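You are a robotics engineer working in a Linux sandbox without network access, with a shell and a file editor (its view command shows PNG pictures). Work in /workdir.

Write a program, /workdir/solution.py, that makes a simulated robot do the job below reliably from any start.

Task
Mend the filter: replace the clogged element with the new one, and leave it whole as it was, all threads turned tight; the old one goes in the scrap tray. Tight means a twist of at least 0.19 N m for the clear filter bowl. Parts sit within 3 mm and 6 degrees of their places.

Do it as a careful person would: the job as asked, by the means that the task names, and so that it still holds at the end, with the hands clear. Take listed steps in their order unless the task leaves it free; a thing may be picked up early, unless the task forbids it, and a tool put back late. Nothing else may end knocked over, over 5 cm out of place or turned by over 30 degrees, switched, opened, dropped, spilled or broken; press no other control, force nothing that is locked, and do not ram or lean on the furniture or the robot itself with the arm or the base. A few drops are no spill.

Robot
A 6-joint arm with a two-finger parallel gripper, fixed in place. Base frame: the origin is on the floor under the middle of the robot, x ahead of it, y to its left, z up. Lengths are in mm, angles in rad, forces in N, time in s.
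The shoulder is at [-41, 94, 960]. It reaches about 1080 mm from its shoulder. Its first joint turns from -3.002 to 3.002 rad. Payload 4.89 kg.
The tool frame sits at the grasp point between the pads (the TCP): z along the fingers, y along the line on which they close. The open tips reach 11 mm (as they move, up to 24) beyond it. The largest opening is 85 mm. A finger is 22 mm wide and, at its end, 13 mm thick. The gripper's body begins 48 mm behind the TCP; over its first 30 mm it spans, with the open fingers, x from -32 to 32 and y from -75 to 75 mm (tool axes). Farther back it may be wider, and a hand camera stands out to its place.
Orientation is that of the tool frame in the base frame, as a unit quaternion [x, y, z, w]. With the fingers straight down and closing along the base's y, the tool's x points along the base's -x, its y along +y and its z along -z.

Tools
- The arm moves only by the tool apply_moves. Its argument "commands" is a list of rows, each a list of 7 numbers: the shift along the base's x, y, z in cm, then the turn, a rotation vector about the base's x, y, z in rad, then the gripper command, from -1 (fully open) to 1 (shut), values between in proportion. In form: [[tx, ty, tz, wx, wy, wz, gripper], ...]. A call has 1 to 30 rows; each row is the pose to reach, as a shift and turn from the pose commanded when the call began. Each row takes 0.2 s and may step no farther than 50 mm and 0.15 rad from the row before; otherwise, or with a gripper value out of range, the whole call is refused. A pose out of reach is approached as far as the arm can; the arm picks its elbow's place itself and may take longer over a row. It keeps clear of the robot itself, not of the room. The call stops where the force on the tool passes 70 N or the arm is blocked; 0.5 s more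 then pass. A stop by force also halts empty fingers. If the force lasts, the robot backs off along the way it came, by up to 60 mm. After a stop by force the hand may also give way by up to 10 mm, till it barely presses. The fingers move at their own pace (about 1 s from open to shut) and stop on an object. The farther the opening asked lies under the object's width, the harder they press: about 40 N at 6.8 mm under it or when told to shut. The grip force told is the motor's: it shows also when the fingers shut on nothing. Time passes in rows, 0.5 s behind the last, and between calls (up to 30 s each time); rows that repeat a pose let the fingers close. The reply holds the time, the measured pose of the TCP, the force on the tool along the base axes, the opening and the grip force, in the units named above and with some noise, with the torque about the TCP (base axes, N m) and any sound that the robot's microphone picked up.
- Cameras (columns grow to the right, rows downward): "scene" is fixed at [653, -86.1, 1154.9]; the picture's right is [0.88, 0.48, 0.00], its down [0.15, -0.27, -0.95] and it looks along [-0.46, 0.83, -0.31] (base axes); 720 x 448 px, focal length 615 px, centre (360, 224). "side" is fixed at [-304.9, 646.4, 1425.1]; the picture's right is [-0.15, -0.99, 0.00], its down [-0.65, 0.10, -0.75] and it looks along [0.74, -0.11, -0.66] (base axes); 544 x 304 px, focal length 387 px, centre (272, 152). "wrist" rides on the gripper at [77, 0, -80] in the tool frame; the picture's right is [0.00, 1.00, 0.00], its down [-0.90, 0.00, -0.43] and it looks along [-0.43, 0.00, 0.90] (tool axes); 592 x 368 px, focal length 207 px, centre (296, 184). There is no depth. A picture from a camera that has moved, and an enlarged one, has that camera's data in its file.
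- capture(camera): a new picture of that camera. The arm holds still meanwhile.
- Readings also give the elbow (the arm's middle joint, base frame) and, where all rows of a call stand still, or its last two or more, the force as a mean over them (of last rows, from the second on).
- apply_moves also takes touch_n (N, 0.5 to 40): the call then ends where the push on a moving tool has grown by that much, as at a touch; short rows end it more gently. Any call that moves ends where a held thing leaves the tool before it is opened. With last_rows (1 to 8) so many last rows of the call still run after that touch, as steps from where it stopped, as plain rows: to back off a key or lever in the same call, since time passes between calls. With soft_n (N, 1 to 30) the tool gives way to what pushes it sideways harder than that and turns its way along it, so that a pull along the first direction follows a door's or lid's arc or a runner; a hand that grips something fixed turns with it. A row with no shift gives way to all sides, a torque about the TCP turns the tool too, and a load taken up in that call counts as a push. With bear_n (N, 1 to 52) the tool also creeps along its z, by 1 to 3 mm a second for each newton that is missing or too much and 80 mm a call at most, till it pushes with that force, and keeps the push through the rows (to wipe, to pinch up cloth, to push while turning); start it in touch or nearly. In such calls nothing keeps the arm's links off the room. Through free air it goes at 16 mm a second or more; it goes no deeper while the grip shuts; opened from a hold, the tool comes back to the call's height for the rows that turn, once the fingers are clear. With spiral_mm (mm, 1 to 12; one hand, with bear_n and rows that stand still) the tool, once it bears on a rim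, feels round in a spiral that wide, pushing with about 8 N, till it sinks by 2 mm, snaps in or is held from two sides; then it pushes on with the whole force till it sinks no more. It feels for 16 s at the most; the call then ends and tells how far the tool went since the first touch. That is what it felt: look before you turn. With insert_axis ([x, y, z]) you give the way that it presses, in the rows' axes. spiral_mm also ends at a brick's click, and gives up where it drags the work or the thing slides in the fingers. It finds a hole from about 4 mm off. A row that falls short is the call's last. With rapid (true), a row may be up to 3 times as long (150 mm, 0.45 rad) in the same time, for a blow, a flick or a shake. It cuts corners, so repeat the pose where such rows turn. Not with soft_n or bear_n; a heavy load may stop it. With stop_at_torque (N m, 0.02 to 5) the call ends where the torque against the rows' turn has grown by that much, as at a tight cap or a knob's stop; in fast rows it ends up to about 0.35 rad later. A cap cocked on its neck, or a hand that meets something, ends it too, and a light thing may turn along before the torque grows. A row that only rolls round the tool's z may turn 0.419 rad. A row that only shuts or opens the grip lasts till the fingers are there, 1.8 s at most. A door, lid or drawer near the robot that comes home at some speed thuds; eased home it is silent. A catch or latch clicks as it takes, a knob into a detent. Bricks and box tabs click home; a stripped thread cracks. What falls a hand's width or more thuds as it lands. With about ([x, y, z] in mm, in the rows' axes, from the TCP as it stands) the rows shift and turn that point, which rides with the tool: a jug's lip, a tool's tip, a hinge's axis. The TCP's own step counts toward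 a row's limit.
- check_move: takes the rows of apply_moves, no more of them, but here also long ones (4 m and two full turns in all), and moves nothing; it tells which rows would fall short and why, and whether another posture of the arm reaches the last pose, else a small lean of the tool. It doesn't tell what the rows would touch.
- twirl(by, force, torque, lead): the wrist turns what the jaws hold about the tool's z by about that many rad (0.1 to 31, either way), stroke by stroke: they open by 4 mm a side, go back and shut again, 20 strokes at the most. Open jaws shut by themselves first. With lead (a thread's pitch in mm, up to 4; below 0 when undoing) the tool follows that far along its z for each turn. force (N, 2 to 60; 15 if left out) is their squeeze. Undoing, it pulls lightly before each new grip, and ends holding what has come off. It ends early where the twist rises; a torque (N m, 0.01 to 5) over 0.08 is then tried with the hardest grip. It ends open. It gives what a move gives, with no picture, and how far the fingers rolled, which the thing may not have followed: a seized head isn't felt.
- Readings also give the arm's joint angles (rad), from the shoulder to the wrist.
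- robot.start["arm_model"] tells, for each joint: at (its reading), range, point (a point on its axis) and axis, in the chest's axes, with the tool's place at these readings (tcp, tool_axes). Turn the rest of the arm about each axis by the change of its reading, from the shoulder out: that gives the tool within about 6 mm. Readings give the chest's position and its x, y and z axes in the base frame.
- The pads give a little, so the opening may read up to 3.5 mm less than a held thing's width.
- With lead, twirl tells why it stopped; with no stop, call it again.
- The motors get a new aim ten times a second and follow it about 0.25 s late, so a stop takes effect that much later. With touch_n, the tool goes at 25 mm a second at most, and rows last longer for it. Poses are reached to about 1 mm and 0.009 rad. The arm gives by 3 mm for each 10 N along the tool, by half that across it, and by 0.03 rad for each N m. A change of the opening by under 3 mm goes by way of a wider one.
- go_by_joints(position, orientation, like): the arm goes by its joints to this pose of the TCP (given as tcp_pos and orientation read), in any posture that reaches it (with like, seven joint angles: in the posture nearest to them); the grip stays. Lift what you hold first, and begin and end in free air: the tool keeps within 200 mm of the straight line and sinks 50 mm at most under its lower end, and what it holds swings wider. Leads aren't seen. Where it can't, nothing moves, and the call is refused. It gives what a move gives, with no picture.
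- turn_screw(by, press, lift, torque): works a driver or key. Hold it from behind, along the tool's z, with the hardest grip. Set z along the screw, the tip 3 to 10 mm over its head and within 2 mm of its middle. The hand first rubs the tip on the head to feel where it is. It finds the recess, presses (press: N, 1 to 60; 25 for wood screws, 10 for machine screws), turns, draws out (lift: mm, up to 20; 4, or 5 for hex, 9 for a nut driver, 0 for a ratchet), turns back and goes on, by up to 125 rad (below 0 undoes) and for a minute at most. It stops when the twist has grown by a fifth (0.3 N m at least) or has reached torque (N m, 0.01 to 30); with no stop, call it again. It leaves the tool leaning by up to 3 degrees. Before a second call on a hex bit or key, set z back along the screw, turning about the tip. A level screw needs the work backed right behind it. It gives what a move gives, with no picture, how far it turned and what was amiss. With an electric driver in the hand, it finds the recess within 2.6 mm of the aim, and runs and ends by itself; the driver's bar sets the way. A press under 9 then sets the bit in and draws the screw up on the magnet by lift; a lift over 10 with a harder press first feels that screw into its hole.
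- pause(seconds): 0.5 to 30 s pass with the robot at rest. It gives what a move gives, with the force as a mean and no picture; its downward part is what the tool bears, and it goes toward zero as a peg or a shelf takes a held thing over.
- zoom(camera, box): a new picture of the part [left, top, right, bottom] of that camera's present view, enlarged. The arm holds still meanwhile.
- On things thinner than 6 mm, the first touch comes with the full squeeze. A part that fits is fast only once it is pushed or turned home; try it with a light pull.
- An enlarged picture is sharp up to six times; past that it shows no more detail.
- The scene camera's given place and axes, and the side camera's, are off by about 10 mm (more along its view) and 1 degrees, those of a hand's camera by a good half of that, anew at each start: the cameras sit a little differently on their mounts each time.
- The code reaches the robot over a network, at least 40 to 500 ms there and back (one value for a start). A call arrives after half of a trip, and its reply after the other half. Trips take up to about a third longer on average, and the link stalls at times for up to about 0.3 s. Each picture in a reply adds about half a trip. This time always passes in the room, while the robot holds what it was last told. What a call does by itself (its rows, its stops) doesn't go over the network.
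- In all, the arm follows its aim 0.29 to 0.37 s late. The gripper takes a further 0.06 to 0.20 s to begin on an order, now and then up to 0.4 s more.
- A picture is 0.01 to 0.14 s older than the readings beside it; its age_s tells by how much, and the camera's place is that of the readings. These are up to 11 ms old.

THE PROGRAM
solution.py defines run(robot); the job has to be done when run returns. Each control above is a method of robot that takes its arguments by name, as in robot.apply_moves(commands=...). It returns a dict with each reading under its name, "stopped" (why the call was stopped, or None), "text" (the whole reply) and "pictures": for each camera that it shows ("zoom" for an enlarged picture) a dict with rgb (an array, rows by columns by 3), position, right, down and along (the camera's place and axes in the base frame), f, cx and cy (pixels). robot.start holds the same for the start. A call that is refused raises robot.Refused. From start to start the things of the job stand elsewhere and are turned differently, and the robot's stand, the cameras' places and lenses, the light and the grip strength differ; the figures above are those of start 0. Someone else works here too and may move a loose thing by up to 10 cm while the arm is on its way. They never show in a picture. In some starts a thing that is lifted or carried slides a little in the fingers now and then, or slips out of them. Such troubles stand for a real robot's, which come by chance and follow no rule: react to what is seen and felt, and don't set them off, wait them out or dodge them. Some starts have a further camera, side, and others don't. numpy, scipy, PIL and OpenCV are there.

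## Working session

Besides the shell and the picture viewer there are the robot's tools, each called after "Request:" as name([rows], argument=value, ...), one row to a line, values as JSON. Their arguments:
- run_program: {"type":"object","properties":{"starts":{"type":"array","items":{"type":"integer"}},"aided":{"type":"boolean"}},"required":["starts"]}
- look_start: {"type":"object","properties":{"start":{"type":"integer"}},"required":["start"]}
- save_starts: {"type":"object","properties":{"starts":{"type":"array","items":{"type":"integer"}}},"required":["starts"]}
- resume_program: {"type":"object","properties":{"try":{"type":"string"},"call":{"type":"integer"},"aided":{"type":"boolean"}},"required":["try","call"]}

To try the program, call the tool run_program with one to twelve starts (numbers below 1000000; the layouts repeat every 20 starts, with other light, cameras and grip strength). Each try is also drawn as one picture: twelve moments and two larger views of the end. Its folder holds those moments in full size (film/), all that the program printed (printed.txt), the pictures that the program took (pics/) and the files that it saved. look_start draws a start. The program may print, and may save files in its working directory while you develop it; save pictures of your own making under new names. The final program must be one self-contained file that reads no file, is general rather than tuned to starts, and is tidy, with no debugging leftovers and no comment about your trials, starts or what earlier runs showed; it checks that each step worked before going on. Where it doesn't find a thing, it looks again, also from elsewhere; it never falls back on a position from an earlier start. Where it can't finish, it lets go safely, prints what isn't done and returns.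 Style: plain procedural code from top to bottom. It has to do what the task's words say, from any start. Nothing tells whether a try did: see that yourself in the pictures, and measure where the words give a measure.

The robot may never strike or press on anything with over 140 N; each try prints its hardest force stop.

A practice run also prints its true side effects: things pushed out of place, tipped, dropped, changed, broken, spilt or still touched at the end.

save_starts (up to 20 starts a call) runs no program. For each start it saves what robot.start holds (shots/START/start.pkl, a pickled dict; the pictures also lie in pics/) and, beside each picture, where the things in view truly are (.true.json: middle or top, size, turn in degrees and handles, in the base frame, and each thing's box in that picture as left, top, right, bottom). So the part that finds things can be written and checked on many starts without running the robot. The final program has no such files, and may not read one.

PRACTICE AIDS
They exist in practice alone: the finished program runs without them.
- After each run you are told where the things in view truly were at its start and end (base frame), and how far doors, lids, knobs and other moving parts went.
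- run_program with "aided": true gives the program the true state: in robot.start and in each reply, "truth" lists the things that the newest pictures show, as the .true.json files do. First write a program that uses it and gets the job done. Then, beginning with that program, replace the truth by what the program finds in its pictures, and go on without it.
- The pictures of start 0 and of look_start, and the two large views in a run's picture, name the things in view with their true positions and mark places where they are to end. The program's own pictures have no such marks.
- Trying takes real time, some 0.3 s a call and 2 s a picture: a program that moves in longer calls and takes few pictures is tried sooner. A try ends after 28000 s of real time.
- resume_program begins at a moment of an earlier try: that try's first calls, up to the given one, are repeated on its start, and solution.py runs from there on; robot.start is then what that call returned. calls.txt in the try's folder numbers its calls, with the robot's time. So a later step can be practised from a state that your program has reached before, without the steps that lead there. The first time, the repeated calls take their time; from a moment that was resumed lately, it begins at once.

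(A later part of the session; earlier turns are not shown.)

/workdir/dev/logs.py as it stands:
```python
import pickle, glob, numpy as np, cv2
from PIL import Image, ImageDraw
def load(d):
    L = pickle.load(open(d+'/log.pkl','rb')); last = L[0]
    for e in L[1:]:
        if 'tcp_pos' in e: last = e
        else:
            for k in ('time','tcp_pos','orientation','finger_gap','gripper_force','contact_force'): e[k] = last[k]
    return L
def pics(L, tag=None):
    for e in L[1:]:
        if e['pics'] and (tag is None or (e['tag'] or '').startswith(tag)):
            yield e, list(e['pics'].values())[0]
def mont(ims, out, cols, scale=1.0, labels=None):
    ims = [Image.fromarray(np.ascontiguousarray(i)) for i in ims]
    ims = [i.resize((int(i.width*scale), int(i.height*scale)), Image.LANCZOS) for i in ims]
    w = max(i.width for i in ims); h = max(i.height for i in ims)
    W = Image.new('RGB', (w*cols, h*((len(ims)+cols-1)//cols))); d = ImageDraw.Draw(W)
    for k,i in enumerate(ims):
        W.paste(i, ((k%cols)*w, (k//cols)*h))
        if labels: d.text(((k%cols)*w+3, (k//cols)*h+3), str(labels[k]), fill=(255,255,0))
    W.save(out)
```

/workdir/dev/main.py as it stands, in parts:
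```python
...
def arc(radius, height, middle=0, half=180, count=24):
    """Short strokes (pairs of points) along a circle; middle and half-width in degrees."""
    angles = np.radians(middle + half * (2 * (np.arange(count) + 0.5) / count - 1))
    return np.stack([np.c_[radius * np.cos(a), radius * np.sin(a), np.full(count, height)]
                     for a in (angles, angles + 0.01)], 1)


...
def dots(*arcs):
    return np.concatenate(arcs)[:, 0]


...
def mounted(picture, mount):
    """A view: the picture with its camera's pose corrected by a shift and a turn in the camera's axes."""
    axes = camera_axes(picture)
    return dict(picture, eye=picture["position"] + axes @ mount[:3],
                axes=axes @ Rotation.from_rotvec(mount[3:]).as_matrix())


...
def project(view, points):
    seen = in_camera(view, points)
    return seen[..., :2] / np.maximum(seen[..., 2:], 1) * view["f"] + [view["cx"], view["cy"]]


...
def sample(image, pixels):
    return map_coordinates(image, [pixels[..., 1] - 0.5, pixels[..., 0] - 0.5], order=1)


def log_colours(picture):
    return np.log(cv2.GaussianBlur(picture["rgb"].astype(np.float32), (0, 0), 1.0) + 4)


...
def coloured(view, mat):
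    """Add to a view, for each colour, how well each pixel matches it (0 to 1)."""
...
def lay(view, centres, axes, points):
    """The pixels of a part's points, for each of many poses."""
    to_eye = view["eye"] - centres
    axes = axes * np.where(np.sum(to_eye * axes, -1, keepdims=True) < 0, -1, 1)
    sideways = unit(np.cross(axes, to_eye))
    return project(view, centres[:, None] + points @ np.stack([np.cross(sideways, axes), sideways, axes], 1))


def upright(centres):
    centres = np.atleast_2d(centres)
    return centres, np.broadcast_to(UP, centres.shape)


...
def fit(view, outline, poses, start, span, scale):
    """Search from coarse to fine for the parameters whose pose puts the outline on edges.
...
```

```bash
cd /workdir && cat > dev/m4.py <<'E'
import sys; sys.path.insert(0,'dev')
from logs import *
import main as m
np.set_printoptions(precision=2, suppress=True, linewidth=220)
ims=[];lab=[]
for d in sorted(glob.glob('runs/015_*')):
    L=load(d); mat=L[0]['final']['mat']; n=0
    for i,e in enumerate(L[1:],1):
        if e['tag'].startswith('put_bowl_on/fetch/search') and e['pics']:
            T=[t for t in e['truth'] if t['name'].startswith('clear')]
            if not T or T[0]['centre'][2]>780: continue
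            p=list(e['pics'].values())[0]; v=m.coloured(m.mounted(p,e['mount']),mat); c=np.array(T[0]['centre'])
            px=m.project(v,c)
            if 'zoom' in e['pics']:
                if np.abs(px-[296,184]).max()<60 and n==0: ims.append(p['rgb']); lab.append(d[5:]); n+=1
                continue
            lc=m.log_colours(v)-mat; out=[]
            for pts in (m.dots(m.arc(26,-22,0,70,10)),m.dots(m.arc(24.5,-20,180,70,10)),m.dots(m.arc(8,-24,count=6))):
                q=m.lay(v,*m.upright(c),pts); r,g,b=[m.sample(lc[...,k],q).mean() for k in range(3)]; out.append(np.array([r-g,b-g,g]))
            print(d[5:],i,px.round(),*out,[x[1][0][0].round(2) for x in e['notes'] if x[1]])
mont(ims,'pics/m4.png',4,0.7,lab)
E
python3 dev/m4.py
```

```text
015_start41 154 [296. 114.] [ 0.14  0.09 -0.39] [ 0.16  0.1  -0.48] [ 0.08  0.07 -0.37] [np.float32(0.67)]
015_start41 160 [248. 202.] [ 0.12  0.09 -0.96] [ 0.13  0.07 -0.75] [ 0.08  0.05 -0.46] [np.float32(0.87)]
015_start42 144 [302. 110.] [ 0.13  0.07 -0.32] [ 0.16  0.08 -0.37] [ 0.06  0.06 -0.29] [np.float32(0.64)]
015_start42 150 [420.  89.] [ 0.15  0.06 -0.89] [ 0.19  0.06 -0.73] [ 0.15  0.02 -0.19] [np.float32(0.72)]
015_start43 147 [298. 114.] [ 0.15  0.1  -0.35] [ 0.16  0.1  -0.41] [ 0.08  0.08 -0.25] [np.float32(0.68)]
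015_start43 153 [411.  79.] [ 0.14  0.08 -0.82] [ 0.2   0.05 -0.78] [ 0.11  0.03 -0.27] [np.float32(0.81)]
015_start44 153 [299. 120.] [ 0.17  0.1  -0.41] [ 0.16  0.09 -0.46] [ 0.07  0.06 -0.35] [np.float32(0.66)]
015_start44 159 [185.  49.] [ 0.17  0.12 -0.57] [ 0.14  0.12 -0.27] [ 0.06  0.06 -0.35] [np.float32(0.81)]
015_start45 150 [297. 115.] [ 0.16  0.09 -0.28] [ 0.18  0.08 -0.38] [ 0.08  0.07 -0.22] [np.float32(0.64)]
015_start45 156 [411.  70.] [ 0.11  0.07 -1.02] [ 0.21  0.01 -0.95] [ 0.14 -0.   -0.42] [np.float32(0.8)]
015_start46 158 [299. 111.] [ 0.13  0.09 -0.11] [ 0.15  0.09 -0.22] [ 0.08  0.07 -0.13] [np.float32(0.62)]
015_start46 164 [282. 206.] [ 0.08  0.04 -0.84] [ 0.12  0.07 -0.62] [ 0.02  0.04 -0.24] [np.float32(0.86)]
015_start46 263 [294. 112.] [ 0.14  0.09 -0.28] [ 0.16  0.09 -0.21] [ 0.06  0.05 -0.26] [np.float32(0.59)]
015_start46 269 [262. 202.] [ 0.1   0.05 -0.93] [ 0.1   0.07 -0.68] [ 0.03  0.04 -0.41] [np.float32(0.91)]
015_start47 151 [297. 112.] [ 0.14  0.1  -0.38] [ 0.16  0.09 -0.35] [ 0.07  0.06 -0.32] [np.float32(0.66)]
015_start47 157 [416. 116.] [ 0.15  0.08 -0.8 ] [ 0.16  0.09 -0.69] [ 0.1   0.06 -0.32] [np.float32(0.82)]
015_start48 157 [299. 113.] [ 0.13  0.09 -0.38] [ 0.15  0.09 -0.38] [ 0.07  0.07 -0.32] [np.float32(0.67)]
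015_start48 163 [293. 212.] [ 0.09  0.07 -1.01] [ 0.1   0.07 -0.8 ] [ 0.02  0.04 -0.45] [np.float32(0.93)]
015_start48 174 [337. 133.] [ 0.11  0.07 -0.54] [ 0.13  0.09 -0.7 ] [ 0.05  0.06 -0.39] [np.float32(0.75)]
015_start48 178 [296. 114.] [ 0.13  0.09 -0.38] [ 0.16  0.09 -0.36] [ 0.08  0.07 -0.33] [np.float32(0.65)]
015_start48 184 [270. 209.] [ 0.1   0.07 -1.  ] [ 0.1   0.08 -0.72] [ 0.02  0.04 -0.49] [np.float32(0.9)]
015_start48 284 [298. 116.] [ 0.14  0.1  -0.42] [ 0.16  0.1  -0.4 ] [ 0.07  0.07 -0.36] [np.float32(0.68)]
015_start48 290 [285. 210.] [ 0.1   0.08 -1.01] [ 0.08  0.07 -0.84] [ 0.03  0.05 -0.5 ] [np.float32(0.92)]
015_start48 390 [298. 116.] [ 0.14  0.1  -0.48] [ 0.16  0.09 -0.46] [ 0.07  0.07 -0.43] [np.float32(0.68)]
015_start48 396 [278. 208.] [ 0.09  0.07 -1.  ] [ 0.1   0.09 -0.73] [ 0.03  0.05 -0.51] [np.float32(0.9)]
015_start48 498 [298. 117.] [ 0.13  0.09 -0.38] [ 0.16  0.09 -0.46] [ 0.07  0.07 -0.38] [np.float32(0.69)]
015_start48 504 [281. 207.] [ 0.1   0.07 -0.94] [ 0.08  0.07 -0.74] [ 0.03  0.04 -0.44] [np.float32(0.91)]
015_start49 146 [299. 108.] [ 0.12  0.09 -0.58] [ 0.16  0.09 -0.51] [ 0.05  0.06 -0.45] [np.float32(0.77)]
015_start49 152 [242. 196.] [ 0.07  0.06 -1.14] [ 0.1   0.07 -0.93] [ 0.01  0.04 -0.48] [np.float32(0.93)]
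015_start50 152 [294. 114.] [ 0.14  0.09 -0.33] [ 0.17  0.09 -0.34] [ 0.08  0.07 -0.27] [np.float32(0.62)]
015_start50 158 [406. 112.] [ 0.07  0.07 -1.1 ] [ 0.16  0.11 -0.81] [ 0.06  0.06 -0.36] [np.float32(0.89)]
015_start53 146 [294. 112.] [ 0.15  0.1  -0.37] [ 0.16  0.09 -0.26] [ 0.08  0.07 -0.29] [np.float32(0.68)]
015_start53 152 [274. 207.] [ 0.11  0.07 -0.91] [ 0.11  0.04 -0.73] [ 0.04  0.04 -0.42] [np.float32(0.91)]
015_start59 174 [300. 111.] [ 0.14  0.08 -0.23] [ 0.16  0.08 -0.34] [ 0.08  0.07 -0.2 ] [np.float32(0.62)]
015_start59 179 [186.  97.] [ 0.14  0.09 -0.52] [0.2  0.08 0.05] [ 0.1   0.07 -0.14] [np.float32(0.58)]
```

View /workdir/pics/m4.png

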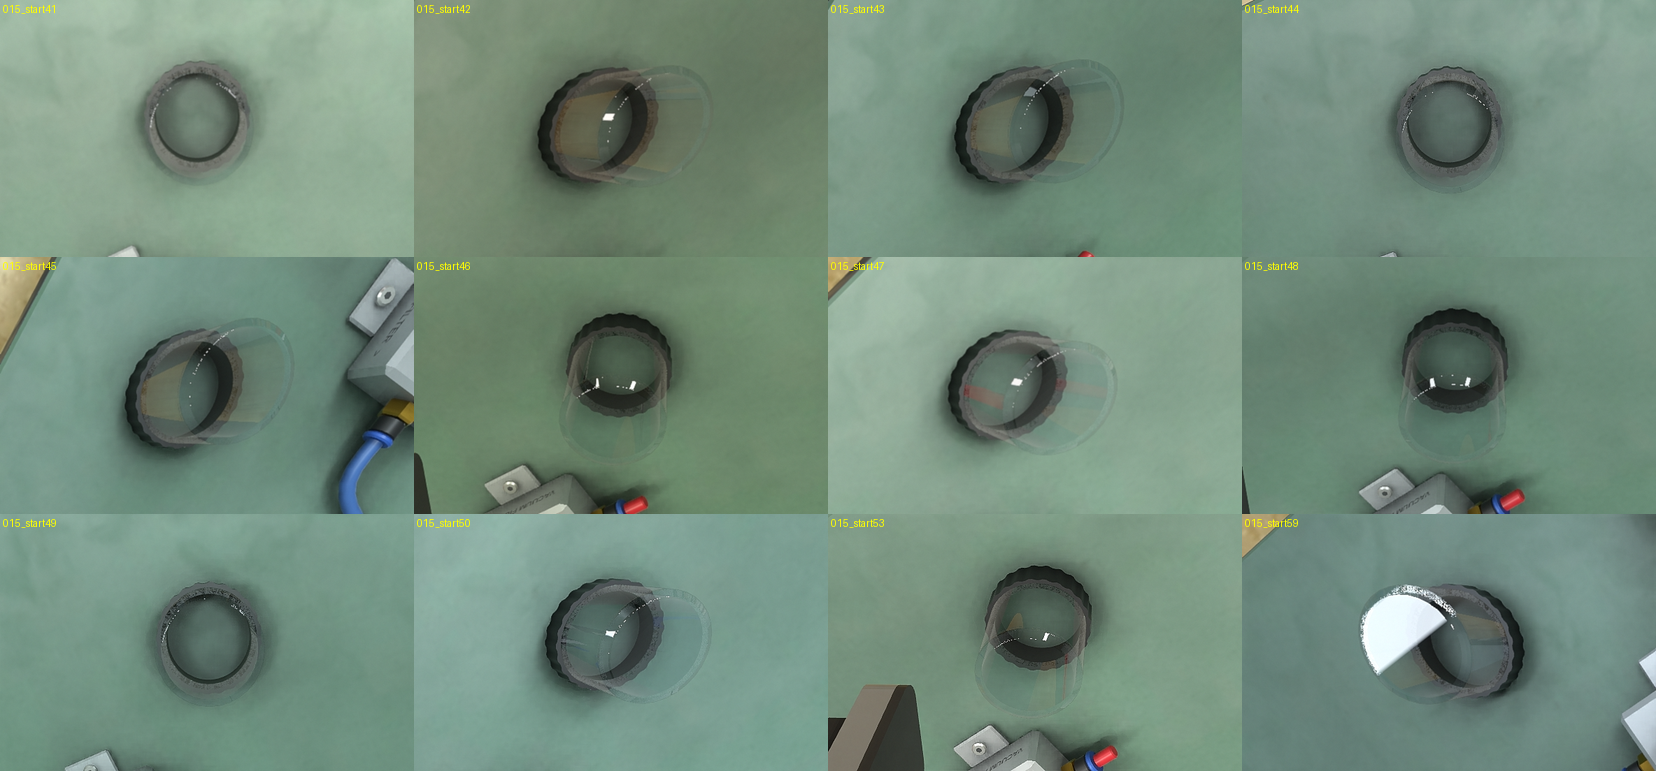

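```bash
cd /workdir && cat > dev/t8.py <<'E'
import sys; sys.path.insert(0,'dev')
from logs import *
import main as m
from scipy.spatial.transform import Rotation
np.set_printoptions(precision=2, suppress=True, linewidth=220)
res={}
for d in sorted(glob.glob('runs/015_*')):
    L=load(d)
    for i,e in enumerate(L[1:],1):
        if 'check_hold' in e['tag'] and e['pics']:
            P=np.array(e['tcp_pos']); R=Rotation.from_quat(e['orientation'])
            T=[t for t in e['truth'] if 'centre' in t and np.linalg.norm(t['centre']-P)<45]
            if len(T)!=1: continue
            part=m.BOWL if 'bowl' in T[0]['name'] else m.NEW
            v=m.mounted(e['pics']['zoom'],e['mount']); ct=R.inv().apply(T[0]['centre']-P); b0=e['notes'][0][2]
            def poses(G):
                A=R.apply(np.c_[-np.sin(G[:,1]),0*G[:,0],-np.cos(G[:,1])]); return P-A*G[:,:1]+R.apply([1,0,0])*G[:,2:], A
            b,s=m.fit(v,part.outline,poses,[*b0,0],(5,.15,5),(1,.03,1))
            c=poses(b[None])[0][0]; err=R.inv().apply(c-T[0]['centre'])
            c0=poses(np.r_[b0,0][None])[0][0]; err0=R.inv().apply(c0-T[0]['centre'])
            key=(T[0]['name'][:5],e['tag'].split('/')[-3])
            res.setdefault(key,[]).append([err[0],err[2],b[1] if abs(b0[1])<.2 else 0,s-e['notes'][0][3],err0[0],err0[2]])
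for k,v in sorted(res.items()):
    v=np.array(v); print(k,len(v),'mean',v.mean(0),'sd',v.std(0),'max',np.abs(v).max(0))
# seat and bench errors
for d in sorted(glob.glob('runs/015_*')):
    L=load(d); T=[t for e in L[:8] for t in e['truth'] if t['name'].startswith('clog')][0]
    print(d[5:], L[0]['final']['seat']-T['centre']+[0,0,27], end='; ')
E
python3 dev/t8.py
```

```text
('clear', 'carry_to') 32 mean [ 0.51  0.05 -0.02  0.14 -0.39  0.45] sd [0.45 0.65 0.01 0.13 0.66 0.83] max [1.12 1.45 0.03 0.42 1.98 2.45]
('clear', 'pick') 16 mean [ 0.58 -0.06 -0.01  0.11 -0.28  0.42] sd [0.56 0.7  0.02 0.07 0.58 0.96] max [1.25 1.75 0.04 0.27 1.4  2.2 ]
('clear', 'set_down') 16 mean [ 0.68 -0.47 -0.01  0.15 -0.26  0.02] sd [0.62 0.53 0.01 0.13 0.71 0.79] max [1.86 1.3  0.03 0.44 2.14 1.45]
('clear', 'take_bowl_off') 12 mean [ 0.27  0.1  -0.02  0.06 -0.28  0.47] sd [0.52 0.48 0.01 0.06 0.62 0.64] max [1.2  1.1  0.03 0.19 1.55 1.6 ]
('clogg', 'carry_to') 12 mean [0.97 0.1  0.01 0.06 0.36 0.44] sd [1.2  0.45 0.01 0.05 0.41 0.68] max [2.7  0.95 0.02 0.17 1.03 1.6 ]
('clogg', 'pick') 12 mean [-0.24  0.79 -0.01  0.05  0.24  0.47] sd [0.63 0.72 0.01 0.05 0.74 0.75] max [1.71 2.49 0.03 0.14 1.34 1.75]
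('new e', 'carry_to') 12 mean [-1.04  1.22 -0.02  0.05  0.29  0.38] sd [0.94 0.74 0.01 0.12 0.66 0.64] max [2.32 2.29 0.04 0.35 2.16 1.25]
('new e', 'fit_new_element') 14 mean [-3.96  2.7  -0.05  0.16  0.18  0.38] sd [1.4  0.81 0.02 0.12 0.91 0.57] max [5.88 4.51 0.07 0.39 2.28 1.15]
('new e', 'pick') 12 mean [-0.85  0.86 -0.01  0.05  0.23  0.14] sd [1.34 0.72 0.01 0.13 0.76 0.83] max [4.13 2.33 0.03 0.31 2.55 1.35]
015_start41 [-0.41 -0.61 -0.27]; 015_start42 [0.68 0.23 0.08]; 015_start43 [ 0.07  0.22 -0.71]; 015_start44 [-0.44 -0.2  -1.09]; 015_start45 [-0.39  0.01  0.09]; 015_start46 [-0.27  0.15 -0.6 ]; 015_start47 [ 0.38 -0.37 -0.81]; 015_start48 [-0.43  0.47 -0.89]; 015_start49 [-0.18 -0.36 -0.3 ]; 015_start50 [-0.37  0.29 -0.43]; 015_start53 [-0.15 -0.48 -0.71]; 015_start59 [ 0.45 -0.05  0.31]; 
```

```bash
cd /workdir && wc -l dev/main.py && sed -n 1,420p dev/main.py
```

```text
845 dev/main.py
"""Replace the clogged element of a bench vacuum filter with the new one.

Lengths are in mm, angles in rad. The parts are round, so a part's pose is its centre and its axis.
The hand's pose is the TCP, a yaw (the heading across which the fingers close) and a pitch (the
fingers' lean from straight down toward that heading).
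"""
import itertools
from types import SimpleNamespace

import cv2
import numpy as np
from scipy.ndimage import map_coordinates
from scipy.optimize import least_squares
from scipy.spatial.transform import Rotation
from scipy.special import expit

UP = np.array([0.0, 0.0, 1.0])
BENCH_GUESS = 740       # only to start the search: the bench is measured once the filter is found
SEAT_HEIGHT = 32        # the filter's seat over the bench
TRAY_FLOOR, TRAY_RIM = 4, 30
TRAVEL, OVERVIEW = 152, 280     # heights of the TCP over the bench
THREAD_PITCH, THREAD_DEPTH = 2.0, 5.2
STROKE = 2.8            # the wrist's turn to either side of its middle
TIGHT = 0.42            # N m, well over the 0.19 asked for
CELL = 4                # of the bench map
ATTEMPTS = 5

state = SimpleNamespace()


class Trouble(Exception):
    """A step did not go as meant; the hand is freed and the step begins again with a new look."""


# ---------------------------------------------------------------- what the parts look like
# Points are given about a part's centre: z along its axis, x toward the camera.

def arc(radius, height, middle=0, half=180, count=24):
    """Short strokes (pairs of points) along a circle; middle and half-width in degrees."""
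    angles = np.radians(middle + half * (2 * (np.arange(count) + 0.5) / count - 1))
    return np.stack([np.c_[radius * np.cos(a), radius * np.sin(a), np.full(count, height)]
                     for a in (angles, angles + 0.01)], 1)


def flanks(radius, heights):
    """Short strokes along both sides of a cylinder."""
    return np.array([[[0, y, h], [0, y, h + 0.1]] for y in (-radius, radius) for h in heights])


def dots(*arcs):
    return np.concatenate(arcs)[:, 0]


def element(name, colour):
    return SimpleNamespace(
        name=name, radius=16.5, half=27, width=33, opening=52, grip=12,
        outline=np.concatenate([arc(16.5, 27, 180, 100), arc(16.3, 23.3, 0, 70, 20), arc(9.6, 27, 0, 100, 12),
                                arc(8.2, 23.3, 180, 70, 12), arc(16.3, -23.3, 0, 65, 12),
                                arc(16.3, -27, 0, 75, 12), flanks(16.2, range(-24, 1, 6))]),
        paint=[("grey", dots(arc(13, 27, count=12))), (colour, dots(*[arc(16, h, 0, 50, 4) for h in (-12, 0, 12)]))],
        surround=[("ground", dots(arc(23, 27, 180, 100, 10), arc(23, -27, 0, 100, 10)))])


OLD = element("clogged element", "brown")
NEW = element("new element", "grey")
BOWL = SimpleNamespace(
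    name="bowl", radius=28, half=32, width=51, opening=72, grip=9,
    outline=np.concatenate([arc(27.5, -32, 0, 75), arc(27.4, -16.5, count=36), arc(22.4, -16.5, 180, 105),
                            arc(22.5, -31.7, 180, 65)]),
    paint=[("dark", dots(arc(27, -24, 0, 70, 10))), ("dark", dots(arc(23, -22, 180, 70, 10)))],
    surround=[("ground", dots(arc(8, -24, count=6))), ("ground", dots(arc(36, -32, 0, 110, 12)))])
RING_FRONT = np.concatenate([arc(27.5, -32, 0, 75), arc(27.4, -16.5, 0, 110)])
CAP = np.concatenate([arc(16.5, 0, count=48), arc(9.6, 0), arc(8, -1.6)])
FILTER_PAINT = [("grey", dots(arc(13, 0, count=8))),
                ("brown", dots(*[arc(16, h, 0, 45, 3) for h in (-27, -19, -11)])),
                ("dark", dots(arc(27, -46, 0, 60, 8))),
                ("grey", dots(arc(32, -57, 0, 90, 8), arc(32, -75, 0, 60, 6))),
                ("mat", dots(arc(70, -86, 0, 120, 12)))]
GRID = np.stack(np.meshgrid(*[np.arange(-1100.0, 1100, CELL)] * 2), -1)


# ---------------------------------------------------------------- the arm

def call(control, **arguments):
    reply = getattr(state.robot, control)(**arguments)
    if "tcp_pos" in reply:
        state.reading = reply
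    return reply


def heading(yaw):
    return np.array([np.cos(yaw), np.sin(yaw), 0.0])


def bearing(point):
    """The yaw that faces a point from the arm's first joint."""
    return np.arctan2(*(point[:2] - state.pivot)[::-1])


def at_height(point, height):
    """The place at this height over the bench, above or below a point."""
    return np.array([point[0], point[1], state.bench + height])


def attitude(yaw, pitch):
    return Rotation.from_euler("ZY", [yaw, np.pi - pitch])


def tool_frame():
    return np.array(state.reading["tcp_pos"], float), Rotation.from_quat(state.reading["orientation"])


def hand():
    """TCP, yaw and pitch. The yaw is unwrapped by the joints, so it tells how far the wrist is wound."""
    position, rotation = tool_frame()
    across, along = rotation.apply([[0, 1, 0], [0, 0, 1]])
    joints = state.reading["joint angles"]
    yaw = np.arctan2(-across[0], across[1])
    yaw += 2 * np.pi * round((joints[0] - joints[-1] - yaw) / (2 * np.pi))
    return position, yaw, np.arctan2(along @ heading(yaw), -along[2])


def row(shift=(0, 0, 0), turn=(0, 0, 0)):
    return [float(value) for value in (*np.divide(shift, 10), *turn, 1 - 2 * state.opening / 85)]


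def row_to(position, yaw, pitch):
    here, rotation = tool_frame()
    return row(position - here, (attitude(yaw, pitch) * rotation.inv()).as_rotvec())


def send(rows, **stops):
    """Run the rows. Tells whether one of the stops asked for ended them; any other stop is trouble."""
    reply = call("apply_moves", commands=rows, **stops)
    if state.held and reply["finger_gap"] < state.held.width - 8:
        lost, state.held = state.held, None
        raise Trouble(f"the {lost.name} left the fingers")
    if "out of reach" in reply["text"]:
        raise Trouble("a pose was out of reach")
    if reply["stopped"] and not stops:
        raise Trouble(f"the arm was stopped: {reply['stopped']}")
    return bool(reply["stopped"])


def move(position, yaw=None, pitch=None, step=40, **stops):
    """Go straight to a pose, step mm a row. A yaw or pitch left out stays as it is."""
    goal = np.r_[position, hand()[1] if yaw is None else yaw, hand()[2] if pitch is None else pitch]
    for _ in range(6):
        start = np.hstack(hand())
        way = goal - start
        count = int(np.ceil(max(1, np.linalg.norm(way[:3]) / step, np.abs(way[3:]).sum() / 0.14)))
        poses = [start + way * (k + 1) / count for k in range(min(count, 20))]
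        stopped = send([row_to(pose[:3], *pose[3:]) for pose in poses], **stops)
        if stopped or count <= 20:
            return stopped
    raise Trouble("the arm does not get to its goal")


def settle(position, yaw, pitch):
    """Go to a pose near by, and correct what is left over."""
    for _ in range(4):
        move(position, yaw, pitch, step=15)
        if np.linalg.norm(hand()[0] - position) < 0.3:
            return


def twist(angle, rise=0.0, step=0.35, **stops):
    """Turn the upright hand about the vertical."""
    count = int(np.ceil(abs(angle) / step))
    return send([row(UP * rise * k / count, UP * angle * k / count) for k in range(1, count + 1)], **stops)


def set_fingers(opening):
    state.opening = opening
    send([row(), row()])


def reachable(positions, yaw, pitch):
    rows = [row_to(position, yaw, pitch) for position in positions]
    return not call("check_move", commands=rows).get("would fall short")


def rise():
    """Go straight up to the height at which the hand and what it holds pass over everything."""
    position = hand()[0]
    height = TRAVEL + (max(0, state.hang - state.held.grip) if state.held else 0)
    if position[2] < state.bench + height - 2:
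        move(at_height(position, height), step=20)


def travel(position, yaw, pitch=0.0):
    """Go over to a pose at or above the travelling height."""
    rise()
    move(position, yaw, pitch)


# ---------------------------------------------------------------- pictures

def unit(vectors):
    return vectors / np.maximum(np.linalg.norm(vectors, axis=-1, keepdims=True), 1e-9)


def camera_axes(picture):
    return np.column_stack([picture["right"], picture["down"], picture["along"]])


def mounted(picture, mount):
    """A view: the picture with its camera's pose corrected by a shift and a turn in the camera's axes."""
    axes = camera_axes(picture)
    return dict(picture, eye=picture["position"] + axes @ mount[:3],
                axes=axes @ Rotation.from_rotvec(mount[3:]).as_matrix())


def in_camera(view, points):
    return (points - view["eye"]) @ view["axes"]


def project(view, points):
    seen = in_camera(view, points)
    return seen[..., :2] / np.maximum(seen[..., 2:], 1) * view["f"] + [view["cx"], view["cy"]]


def in_picture(view, points):
    pixels = project(view, points)
    return np.all((pixels > 1) & (pixels < np.array(view["rgb"].shape[1::-1]) - 1), -1)


def sample(image, pixels):
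    return map_coordinates(image, [pixels[..., 1] - 0.5, pixels[..., 0] - 0.5], order=1)


def log_colours(picture):
    return np.log(cv2.GaussianBlur(picture["rgb"].astype(np.float32), (0, 0), 1.0) + 4)


def mat_colour(picture):
    """The colour of the green bench mat, which gives a camera's brightness and cast."""
    colours = log_colours(picture).reshape(-1, 3)
    colours = colours[colours[:, 1] > np.log(35)]
    green = colours @ [-0.5, 1, -0.5]
    return np.median(colours[green > np.percentile(green, 97) - 0.06], 0)


def coloured(view, mat):
    """Add to a view, for each colour, how well each pixel matches it (0 to 1)."""
    r, light, b = np.moveaxis(log_colours(view) - mat, 2, 0)
    warm, blue = r - light, b - light

    def hue(warm_middle, blue_middle, spread):
        return expit(4 * (1 - np.hypot(warm - warm_middle, blue - blue_middle) / spread))

    colours = dict(mat=hue(0, 0, 0.13) * expit((light + 0.9) / 0.1),
                   red=expit((warm - 0.72) / 0.05) * expit((blue + 0.1) / 0.05),
                   grey=hue(0.22, 0.13, 0.17),
                   brown=hue(0.5, -0.15, 0.26) * expit(-light / 0.1),
                   dark=hue(0.15, 0.1, 0.35) * expit((-0.5 - light) / 0.12))
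    return dict(view, ground=np.maximum(colours["mat"], colours["red"]), **colours)


def fixed_view(camera):
    picture = call("capture", camera=camera)["pictures"][camera]
    return coloured(mounted(picture, np.zeros(6)), mat_colour(picture))


def wide_view():
    """The hand camera's whole view. What it shows of the bench goes into the map of free places."""
    picture = call("capture", camera="wrist")["pictures"]["wrist"]
    if state.mat is None:
        state.mat = mat_colour(picture)
    view = coloured(mounted(picture, state.mount), state.mat)
    points = plane(0)
    position, rotation = tool_frame()
    rays = (points - view["eye"]) @ rotation.as_matrix()
    clear_of_hand = -rays[..., 0] < rays[..., 2] * (0.33 if state.held else 0.6)
    seen = in_picture(view, points) & clear_of_hand
    state.free[seen] = sample(view["mat"], project(view, points[seen])) > 0.4
    state.seen |= seen
    return view


def close_view(point):
    """An enlarged view from the hand camera of the 130 mm around a point."""
    first = state.robot.start["pictures"]["wrist"]
    position, rotation = tool_frame()
    turn = rotation * Rotation.from_quat(state.robot.start["orientation"]).inv()
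    camera = mounted(dict(first, position=position + turn.apply(first["position"] - state.robot.start["tcp_pos"]),
                          **{axis: turn.apply(first[axis]) for axis in ("right", "down", "along")}), state.mount)
    size = np.array(first["rgb"].shape[1::-1])
    box = size * np.clip(130 * first["f"] / in_camera(camera, point)[2] / size[1], 1 / 6, 1)
    corner = np.clip(project(camera, point) - box / 2, 0, size - box)
    reply = call("zoom", camera="wrist", box=[int(edge) for edge in (*corner, *(corner + box))])
    return coloured(mounted(reply["pictures"]["zoom"], state.mount), state.mat)


def overview(point):
    """Look down on a place from high up, or from as near to that as the arm reaches."""
    yaw = bearing(point)
    for beyond in range(40, -400, -40):
        position = at_height(point, OVERVIEW) + beyond * heading(yaw)
        if reachable([position], yaw, 0):
            travel(position, yaw)
            break
    return wide_view()


# ---------------------------------------------------------------- matching parts to pictures

def plane(height):
    """The bench map's cells, at a height over the bench."""
    return np.dstack([GRID, np.full(GRID.shape[:2], state.bench + height)])


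def lay(view, centres, axes, points):
    """The pixels of a part's points, for each of many poses."""
    to_eye = view["eye"] - centres
    axes = axes * np.where(np.sum(to_eye * axes, -1, keepdims=True) < 0, -1, 1)
    sideways = unit(np.cross(axes, to_eye))
    return project(view, centres[:, None] + points @ np.stack([np.cross(sideways, axes), sideways, axes], 1))


def upright(centres):
    centres = np.atleast_2d(centres)
    return centres, np.broadcast_to(UP, centres.shape)


def paint_score(view, centres, axes, paint):
    """How well each pose has the right colours in the right places (0 to 1)."""
    shares = [sample(view[colour], lay(view, centres, axes, points)).mean(1) for colour, points in paint]
    return np.prod(np.add(shares, 0.02), 0) ** (1 / len(paint))


def edge_tensor(view, sigma):
    r, g, b = np.moveaxis(np.log(view["rgb"].astype(np.float32) + 20), 2, 0)
    image = cv2.GaussianBlur(np.dstack([(r + g + b) / 3, 1.5 * (r - g), 1.5 * (b - g)]), (0, 0), sigma)
    gx, gy = (cv2.Sobel(image, -1, *order) * (sigma / 8) for order in ((1, 0), (0, 1)))
    return (gx * gx).sum(2), (gx * gy).sum(2), (gy * gy).sum(2)


def edge_score(view, tensor, centres, axes, outline):
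    """How well edges run along the outline at each pose: 2 to 4 at a match, under about 1 elsewhere."""
    pixels = lay(view, centres, axes, outline.reshape(-1, 3))
    tx, ty = np.moveaxis(unit(pixels[:, 1::2] - pixels[:, ::2]), 2, 0)
    xx, xy, yy = (sample(part, pixels[:, ::2]) for part in tensor)
    across = xx * ty * ty - 2 * xy * tx * ty + yy * tx * tx
    return np.log((4e-4 + across) / (4e-4 + 0.5 * (xx + yy - across))).mean(1)


def fit(view, outline, poses, start, span, scale):
    """Search from coarse to fine for the parameters whose pose puts the outline on edges.

    poses turns rows of parameters into centres and axes. Each parameter is searched within its span
    of start; its scale is the change that shifts the outline by about a millimetre.
    """
    best, scale = np.array(start, float), np.array(scale, float)
    pixels_per_mm = view["f"] / in_camera(view, poses(best[None])[0][0])[2]
    reach = np.round(np.array(span) / scale / 1.3).astype(int)
    for blur, step, rounds in ((1.0, 1.3, 1), (0.5, 0.5, 6), (0.3, 0.15, 6)):
        tensor = edge_tensor(view, max(1.0, blur * pixels_per_mm))
        for _ in range(rounds):
            steps = np.array(list(itertools.product(*[range(-n, n + 1) for n in reach])))
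            scores = edge_score(view, tensor, *poses(best + steps * step * scale), outline)
            best = best + steps[scores.argmax()] * step * scale
            reach = np.minimum(reach, 2)
            if np.abs(steps[scores.argmax()]).max() < 2:
                break
    return best, scores.max()


def likely_places(view, height, paint):
    """The few places at a height over the bench where an upright thing best matches its colours."""
    centres = plane(height).reshape(-1, 3)
    centres = centres[in_picture(view, centres) & (np.linalg.norm(centres[:, :2] - state.pivot, axis=1) < 1050)]
    scores = paint_score(view, *upright(centres), paint)
    places = []
    while len(places) < 3 and scores.size and scores.max() > 0.55:
        places.append((scores.max(), centres[scores.argmax()]))
        scores[np.linalg.norm(centres - places[-1][1], axis=1) < 40] = 0
    return places


def places_to_look(first):
    """The given place, then the nearest places all over the mat."""
    yield first
    visited = [first[:2]]
    for _ in range(7):
        cells = GRID[state.mat_seen | state.free]
        cells = cells[np.abs(np.linalg.norm(cells - state.pivot, axis=1) - 650) < 250]
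        cells = cells[np.linalg.norm(cells[:, None] - visited, axis=2).min(1) > 170]
        if len(cells):
            visited.append(cells[np.linalg.norm(cells - first[:2], axis=1).argmin()])
            yield visited[-1]


# ---------------------------------------------------------------- finding things

def locate(part, centre, span=9):
    """The exact centre of a part that stands about there, or None if it does not."""
    view = close_view(centre)
    centre, score = fit(view, part.outline, upright, centre, (span, span, 0), (1, 1, 1))
    if score > 1.5 and paint_score(view, *upright(centre), part.paint)[0] > 0.5:
        return centre


def search(part):
    """Look for a loose part, first where it was last known to be. Returns its centre."""
    for place in places_to_look(state.last_place.get(part.name, state.seat)):
        view = overview(place)
        for _, guess in likely_places(view, part.half, part.paint + part.surround):
            centre = locate(part, guess, 12)
            if centre is not None:
                state.last_place[part.name] = centre
                return centre
    raise Trouble(f"the {part.name} is not to be found")


def look_at_seat():
    """Hover over the filter, with the fingers open."""
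    set_fingers(BOWL.opening)
    travel(at_height(state.seat, TRAVEL), pitch=0, yaw=hand()[1] if over_seat() else bearing(state.seat))
```

```bash
cd /workdir && cat dev/build.sh dev/hook.py dev/logs.py dev/show.py dev/tq.py dev/slides.py; ls dev runs | head -120
```

```text
#!/bin/sh
cd /workdir; if [ "$1" = final ]; then cp dev/main.py solution.py; else cat dev/main.py dev/hook.py $1 > solution.py; fi; python3 -c "import solution"; rm -rf __pycache__


# ======================= development log =======================
import pickle as _pickle, sys as _sys, traceback as _tb
LOG = []
def _stack():
    f = _sys._getframe(2); out = []
    while f and f.f_code.co_name != '_run':
        if not f.f_code.co_name.startswith(('_', '<')) and f.f_code.co_name not in ('call', 'run'): out.append(f.f_code.co_name)
        f = f.f_back
    return '/'.join(out[::-1])
_call, _fit, _paint, _likely, _run0 = call, fit, paint_score, likely_places, run
def call(control, **kw):
    r = _call(control, **kw)
    e = {k: v for k, v in r.items() if k != 'pictures'}; e.update(name=control, kw=kw, tag=_stack(), mount=state.mount.copy(), bench=state.bench)
    e['pics'] = {c: dict(p) for c, p in r['pictures'].items()}; e['notes'] = []
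    LOG.append(e); return r
def fit(view, outline, poses, start, span, scale):
    b, s = _fit(view, outline, poses, start, span, scale); LOG[-1]['notes'].append(('fit', np.array(start), b, s)); return b, s
def paint_score(view, centres, axes, paint):
    s = _paint(view, centres, axes, paint)
    if len(s) == 1: LOG[-1]['notes'].append(('paint', s[0]))
    return s
def likely_places(*a):
    r = _likely(*a); LOG[-1]['notes'].append(('likely', r)); return r
def _ti(self, msg):
    Exception.__init__(self, msg); LOG[-1]['notes'].append(('trouble', msg))
Trouble.__init__ = _ti
def run(robot):
    try: _run0(robot)
    finally:
        first = dict(robot.start); first['final'] = {k: v for k, v in vars(state).items() if k not in ('robot', 'reading', 'held')}
        _pickle.dump([first] + LOG, open('log.pkl', 'wb'))
import pickle, glob, numpy as np, cv2
from PIL import Image, ImageDraw
def load(d):
    L = pickle.load(open(d+'/log.pkl','rb')); last = L[0]
    for e in L[1:]:
        if 'tcp_pos' in e: last = e
        else:
            for k in ('time','tcp_pos','orientation','finger_gap','gripper_force','contact_force'): e[k] = last[k]
    return L
def pics(L, tag=None):
    for e in L[1:]:
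        if e['pics'] and (tag is None or (e['tag'] or '').startswith(tag)):
            yield e, list(e['pics'].values())[0]
def mont(ims, out, cols, scale=1.0, labels=None):
    ims = [Image.fromarray(np.ascontiguousarray(i)) for i in ims]
    ims = [i.resize((int(i.width*scale), int(i.height*scale)), Image.LANCZOS) for i in ims]
    w = max(i.width for i in ims); h = max(i.height for i in ims)
    W = Image.new('RGB', (w*cols, h*((len(ims)+cols-1)//cols))); d = ImageDraw.Draw(W)
    for k,i in enumerate(ims):
        W.paste(i, ((k%cols)*w, (k//cols)*h))
        if labels: d.text(((k%cols)*w+3, (k//cols)*h+3), str(labels[k]), fill=(255,255,0))
    W.save(out)
import sys; sys.path.insert(0,'dev')
from logs import *
np.set_printoptions(precision=1, suppress=True, linewidth=220)
L=load(sys.argv[1]); lo=int(sys.argv[2]) if len(sys.argv)>2 else 0; hi=int(sys.argv[3]) if len(sys.argv)>3 else 10**6
full=len(sys.argv)>4
for i,e in enumerate(L[1:],1):
    if not lo<=i<=hi: continue
    if not(e['notes'] or e['stopped'] or full): continue
    n=[]
    for x in e['notes']:
        if x[0]=='fit': n.append('fit %s s=%.2f'%(np.array2string(x[2],precision=2),x[3]))
        elif x[0]=='paint': n.append('p=%.2f'%x[1])
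        elif x[0]=='likely': n.append(' '.join('%.2f@%s'%(s,c[:2].astype(int)) for s,c in x[1]))
        else: n.append('!! '+x[1])
    tag='/'.join(e['tag'].split('/')[-4:])
    print(i, e['time'], tag, np.array(e['tcp_pos']), 'g',e['finger_gap'], ' '.join(n), ('STOP '+e['stopped'][:60]) if e['stopped'] else '', ('tq %.2f f %s'%(e['wrist_torque'][2],np.array(e['contact_force']))) if full and 'wrist_torque' in e else '')
import sys; sys.path.insert(0,'dev')
from logs import *
for d in sorted(sum([glob.glob(a) for a in sys.argv[1:]],[])):
    L=load(d); out=[]
    for i,e in enumerate(L[1:],1):
        if 'screw_on' in e['tag'] and e['name']=='apply_moves':
            j=e['joint angles'][-1]
            if 'tighten' in e['tag']: out.append('%.2f'%e['wrist_torque'][2])
            elif e['tag'].endswith('screw_on/twist/send'): out.append('[%s j6=%.2f z=%.1f]'%('S' if e['stopped'] else '-',j,e['tcp_pos'][2]))
    F=[e['gripper_force'] for e in L[1:] if 'screw_on/twist' in e['tag']]
    print(d[5:], 'F',F[:1], ' '.join(out))
import sys; sys.path.insert(0,'dev')
from logs import *
from scipy.spatial.transform import Rotation
np.set_printoptions(precision=1, suppress=True, linewidth=220)
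for d in sorted(sum([glob.glob(a) for a in sys.argv[1:]],[])):
    L=load(d); prev=None
    for i,e in enumerate(L[1:],1):
        if 'check_hold' in e['tag'] and e['notes'] and e['notes'][0][0]=='fit':
            _,st,b,s=e['notes'][0]; P=np.array(e['tcp_pos'])
            T=[t for t in e.get('truth',[]) if 'centre' in t and np.linalg.norm(t['centre']-P)<50]
            ct=Rotation.from_quat(e['orientation']).inv().apply(T[0]['centre']-P) if T else None
            if abs(b[0]-(st[0]-8))>2.5 or s<2 or (ct is not None and abs(np.hypot(ct[0],ct[2])-b[0])>2): print(d[5:],i,e['time'],'/'.join(e['tag'].split('/')[:-2]),'hang %.1f -> %.1f lean %.2f s %.2f'%(st[0]-8,b[0],b[1],s),ct,T[0]['name'] if T else '',T[0]['tilt'] if T else '')
dev:
aided1.py
base.py
build.sh
col.py
heat.py
hook.py
logs.py
m1.py
m2.py
m3.py
m4.py
main.py
mont.py
mounts.pkl
mounts2.pkl
obs.pkl
show.py
slides.py
solution_aided.py
t1.py
t2.py
t3.py
t4.py
t4b.py
t5.py
t6.py
t7.py
t8.py
tq.py
v0.py
vis.py

runs:
002_start0
003_start0
004_start0
005_start0
006_start0
007_start0
008_start0
009_start0
010_start1
010_start2
010_start3
010_start4
011_start1
011_start10
011_start11
011_start13
011_start15
011_start19
011_start4
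011_start5
011_start6
011_start7
011_start8
011_start9
012_start0
012_start12
012_start14
012_start16
012_start17
012_start18
012_start22
012_start25
012_start27
012_start31
012_start33
012_start39
013_start0
014_start40
015_start41
015_start42
015_start43
015_start44
015_start45
015_start46
015_start47
015_start48
015_start49
015_start50
015_start53
015_start59
```

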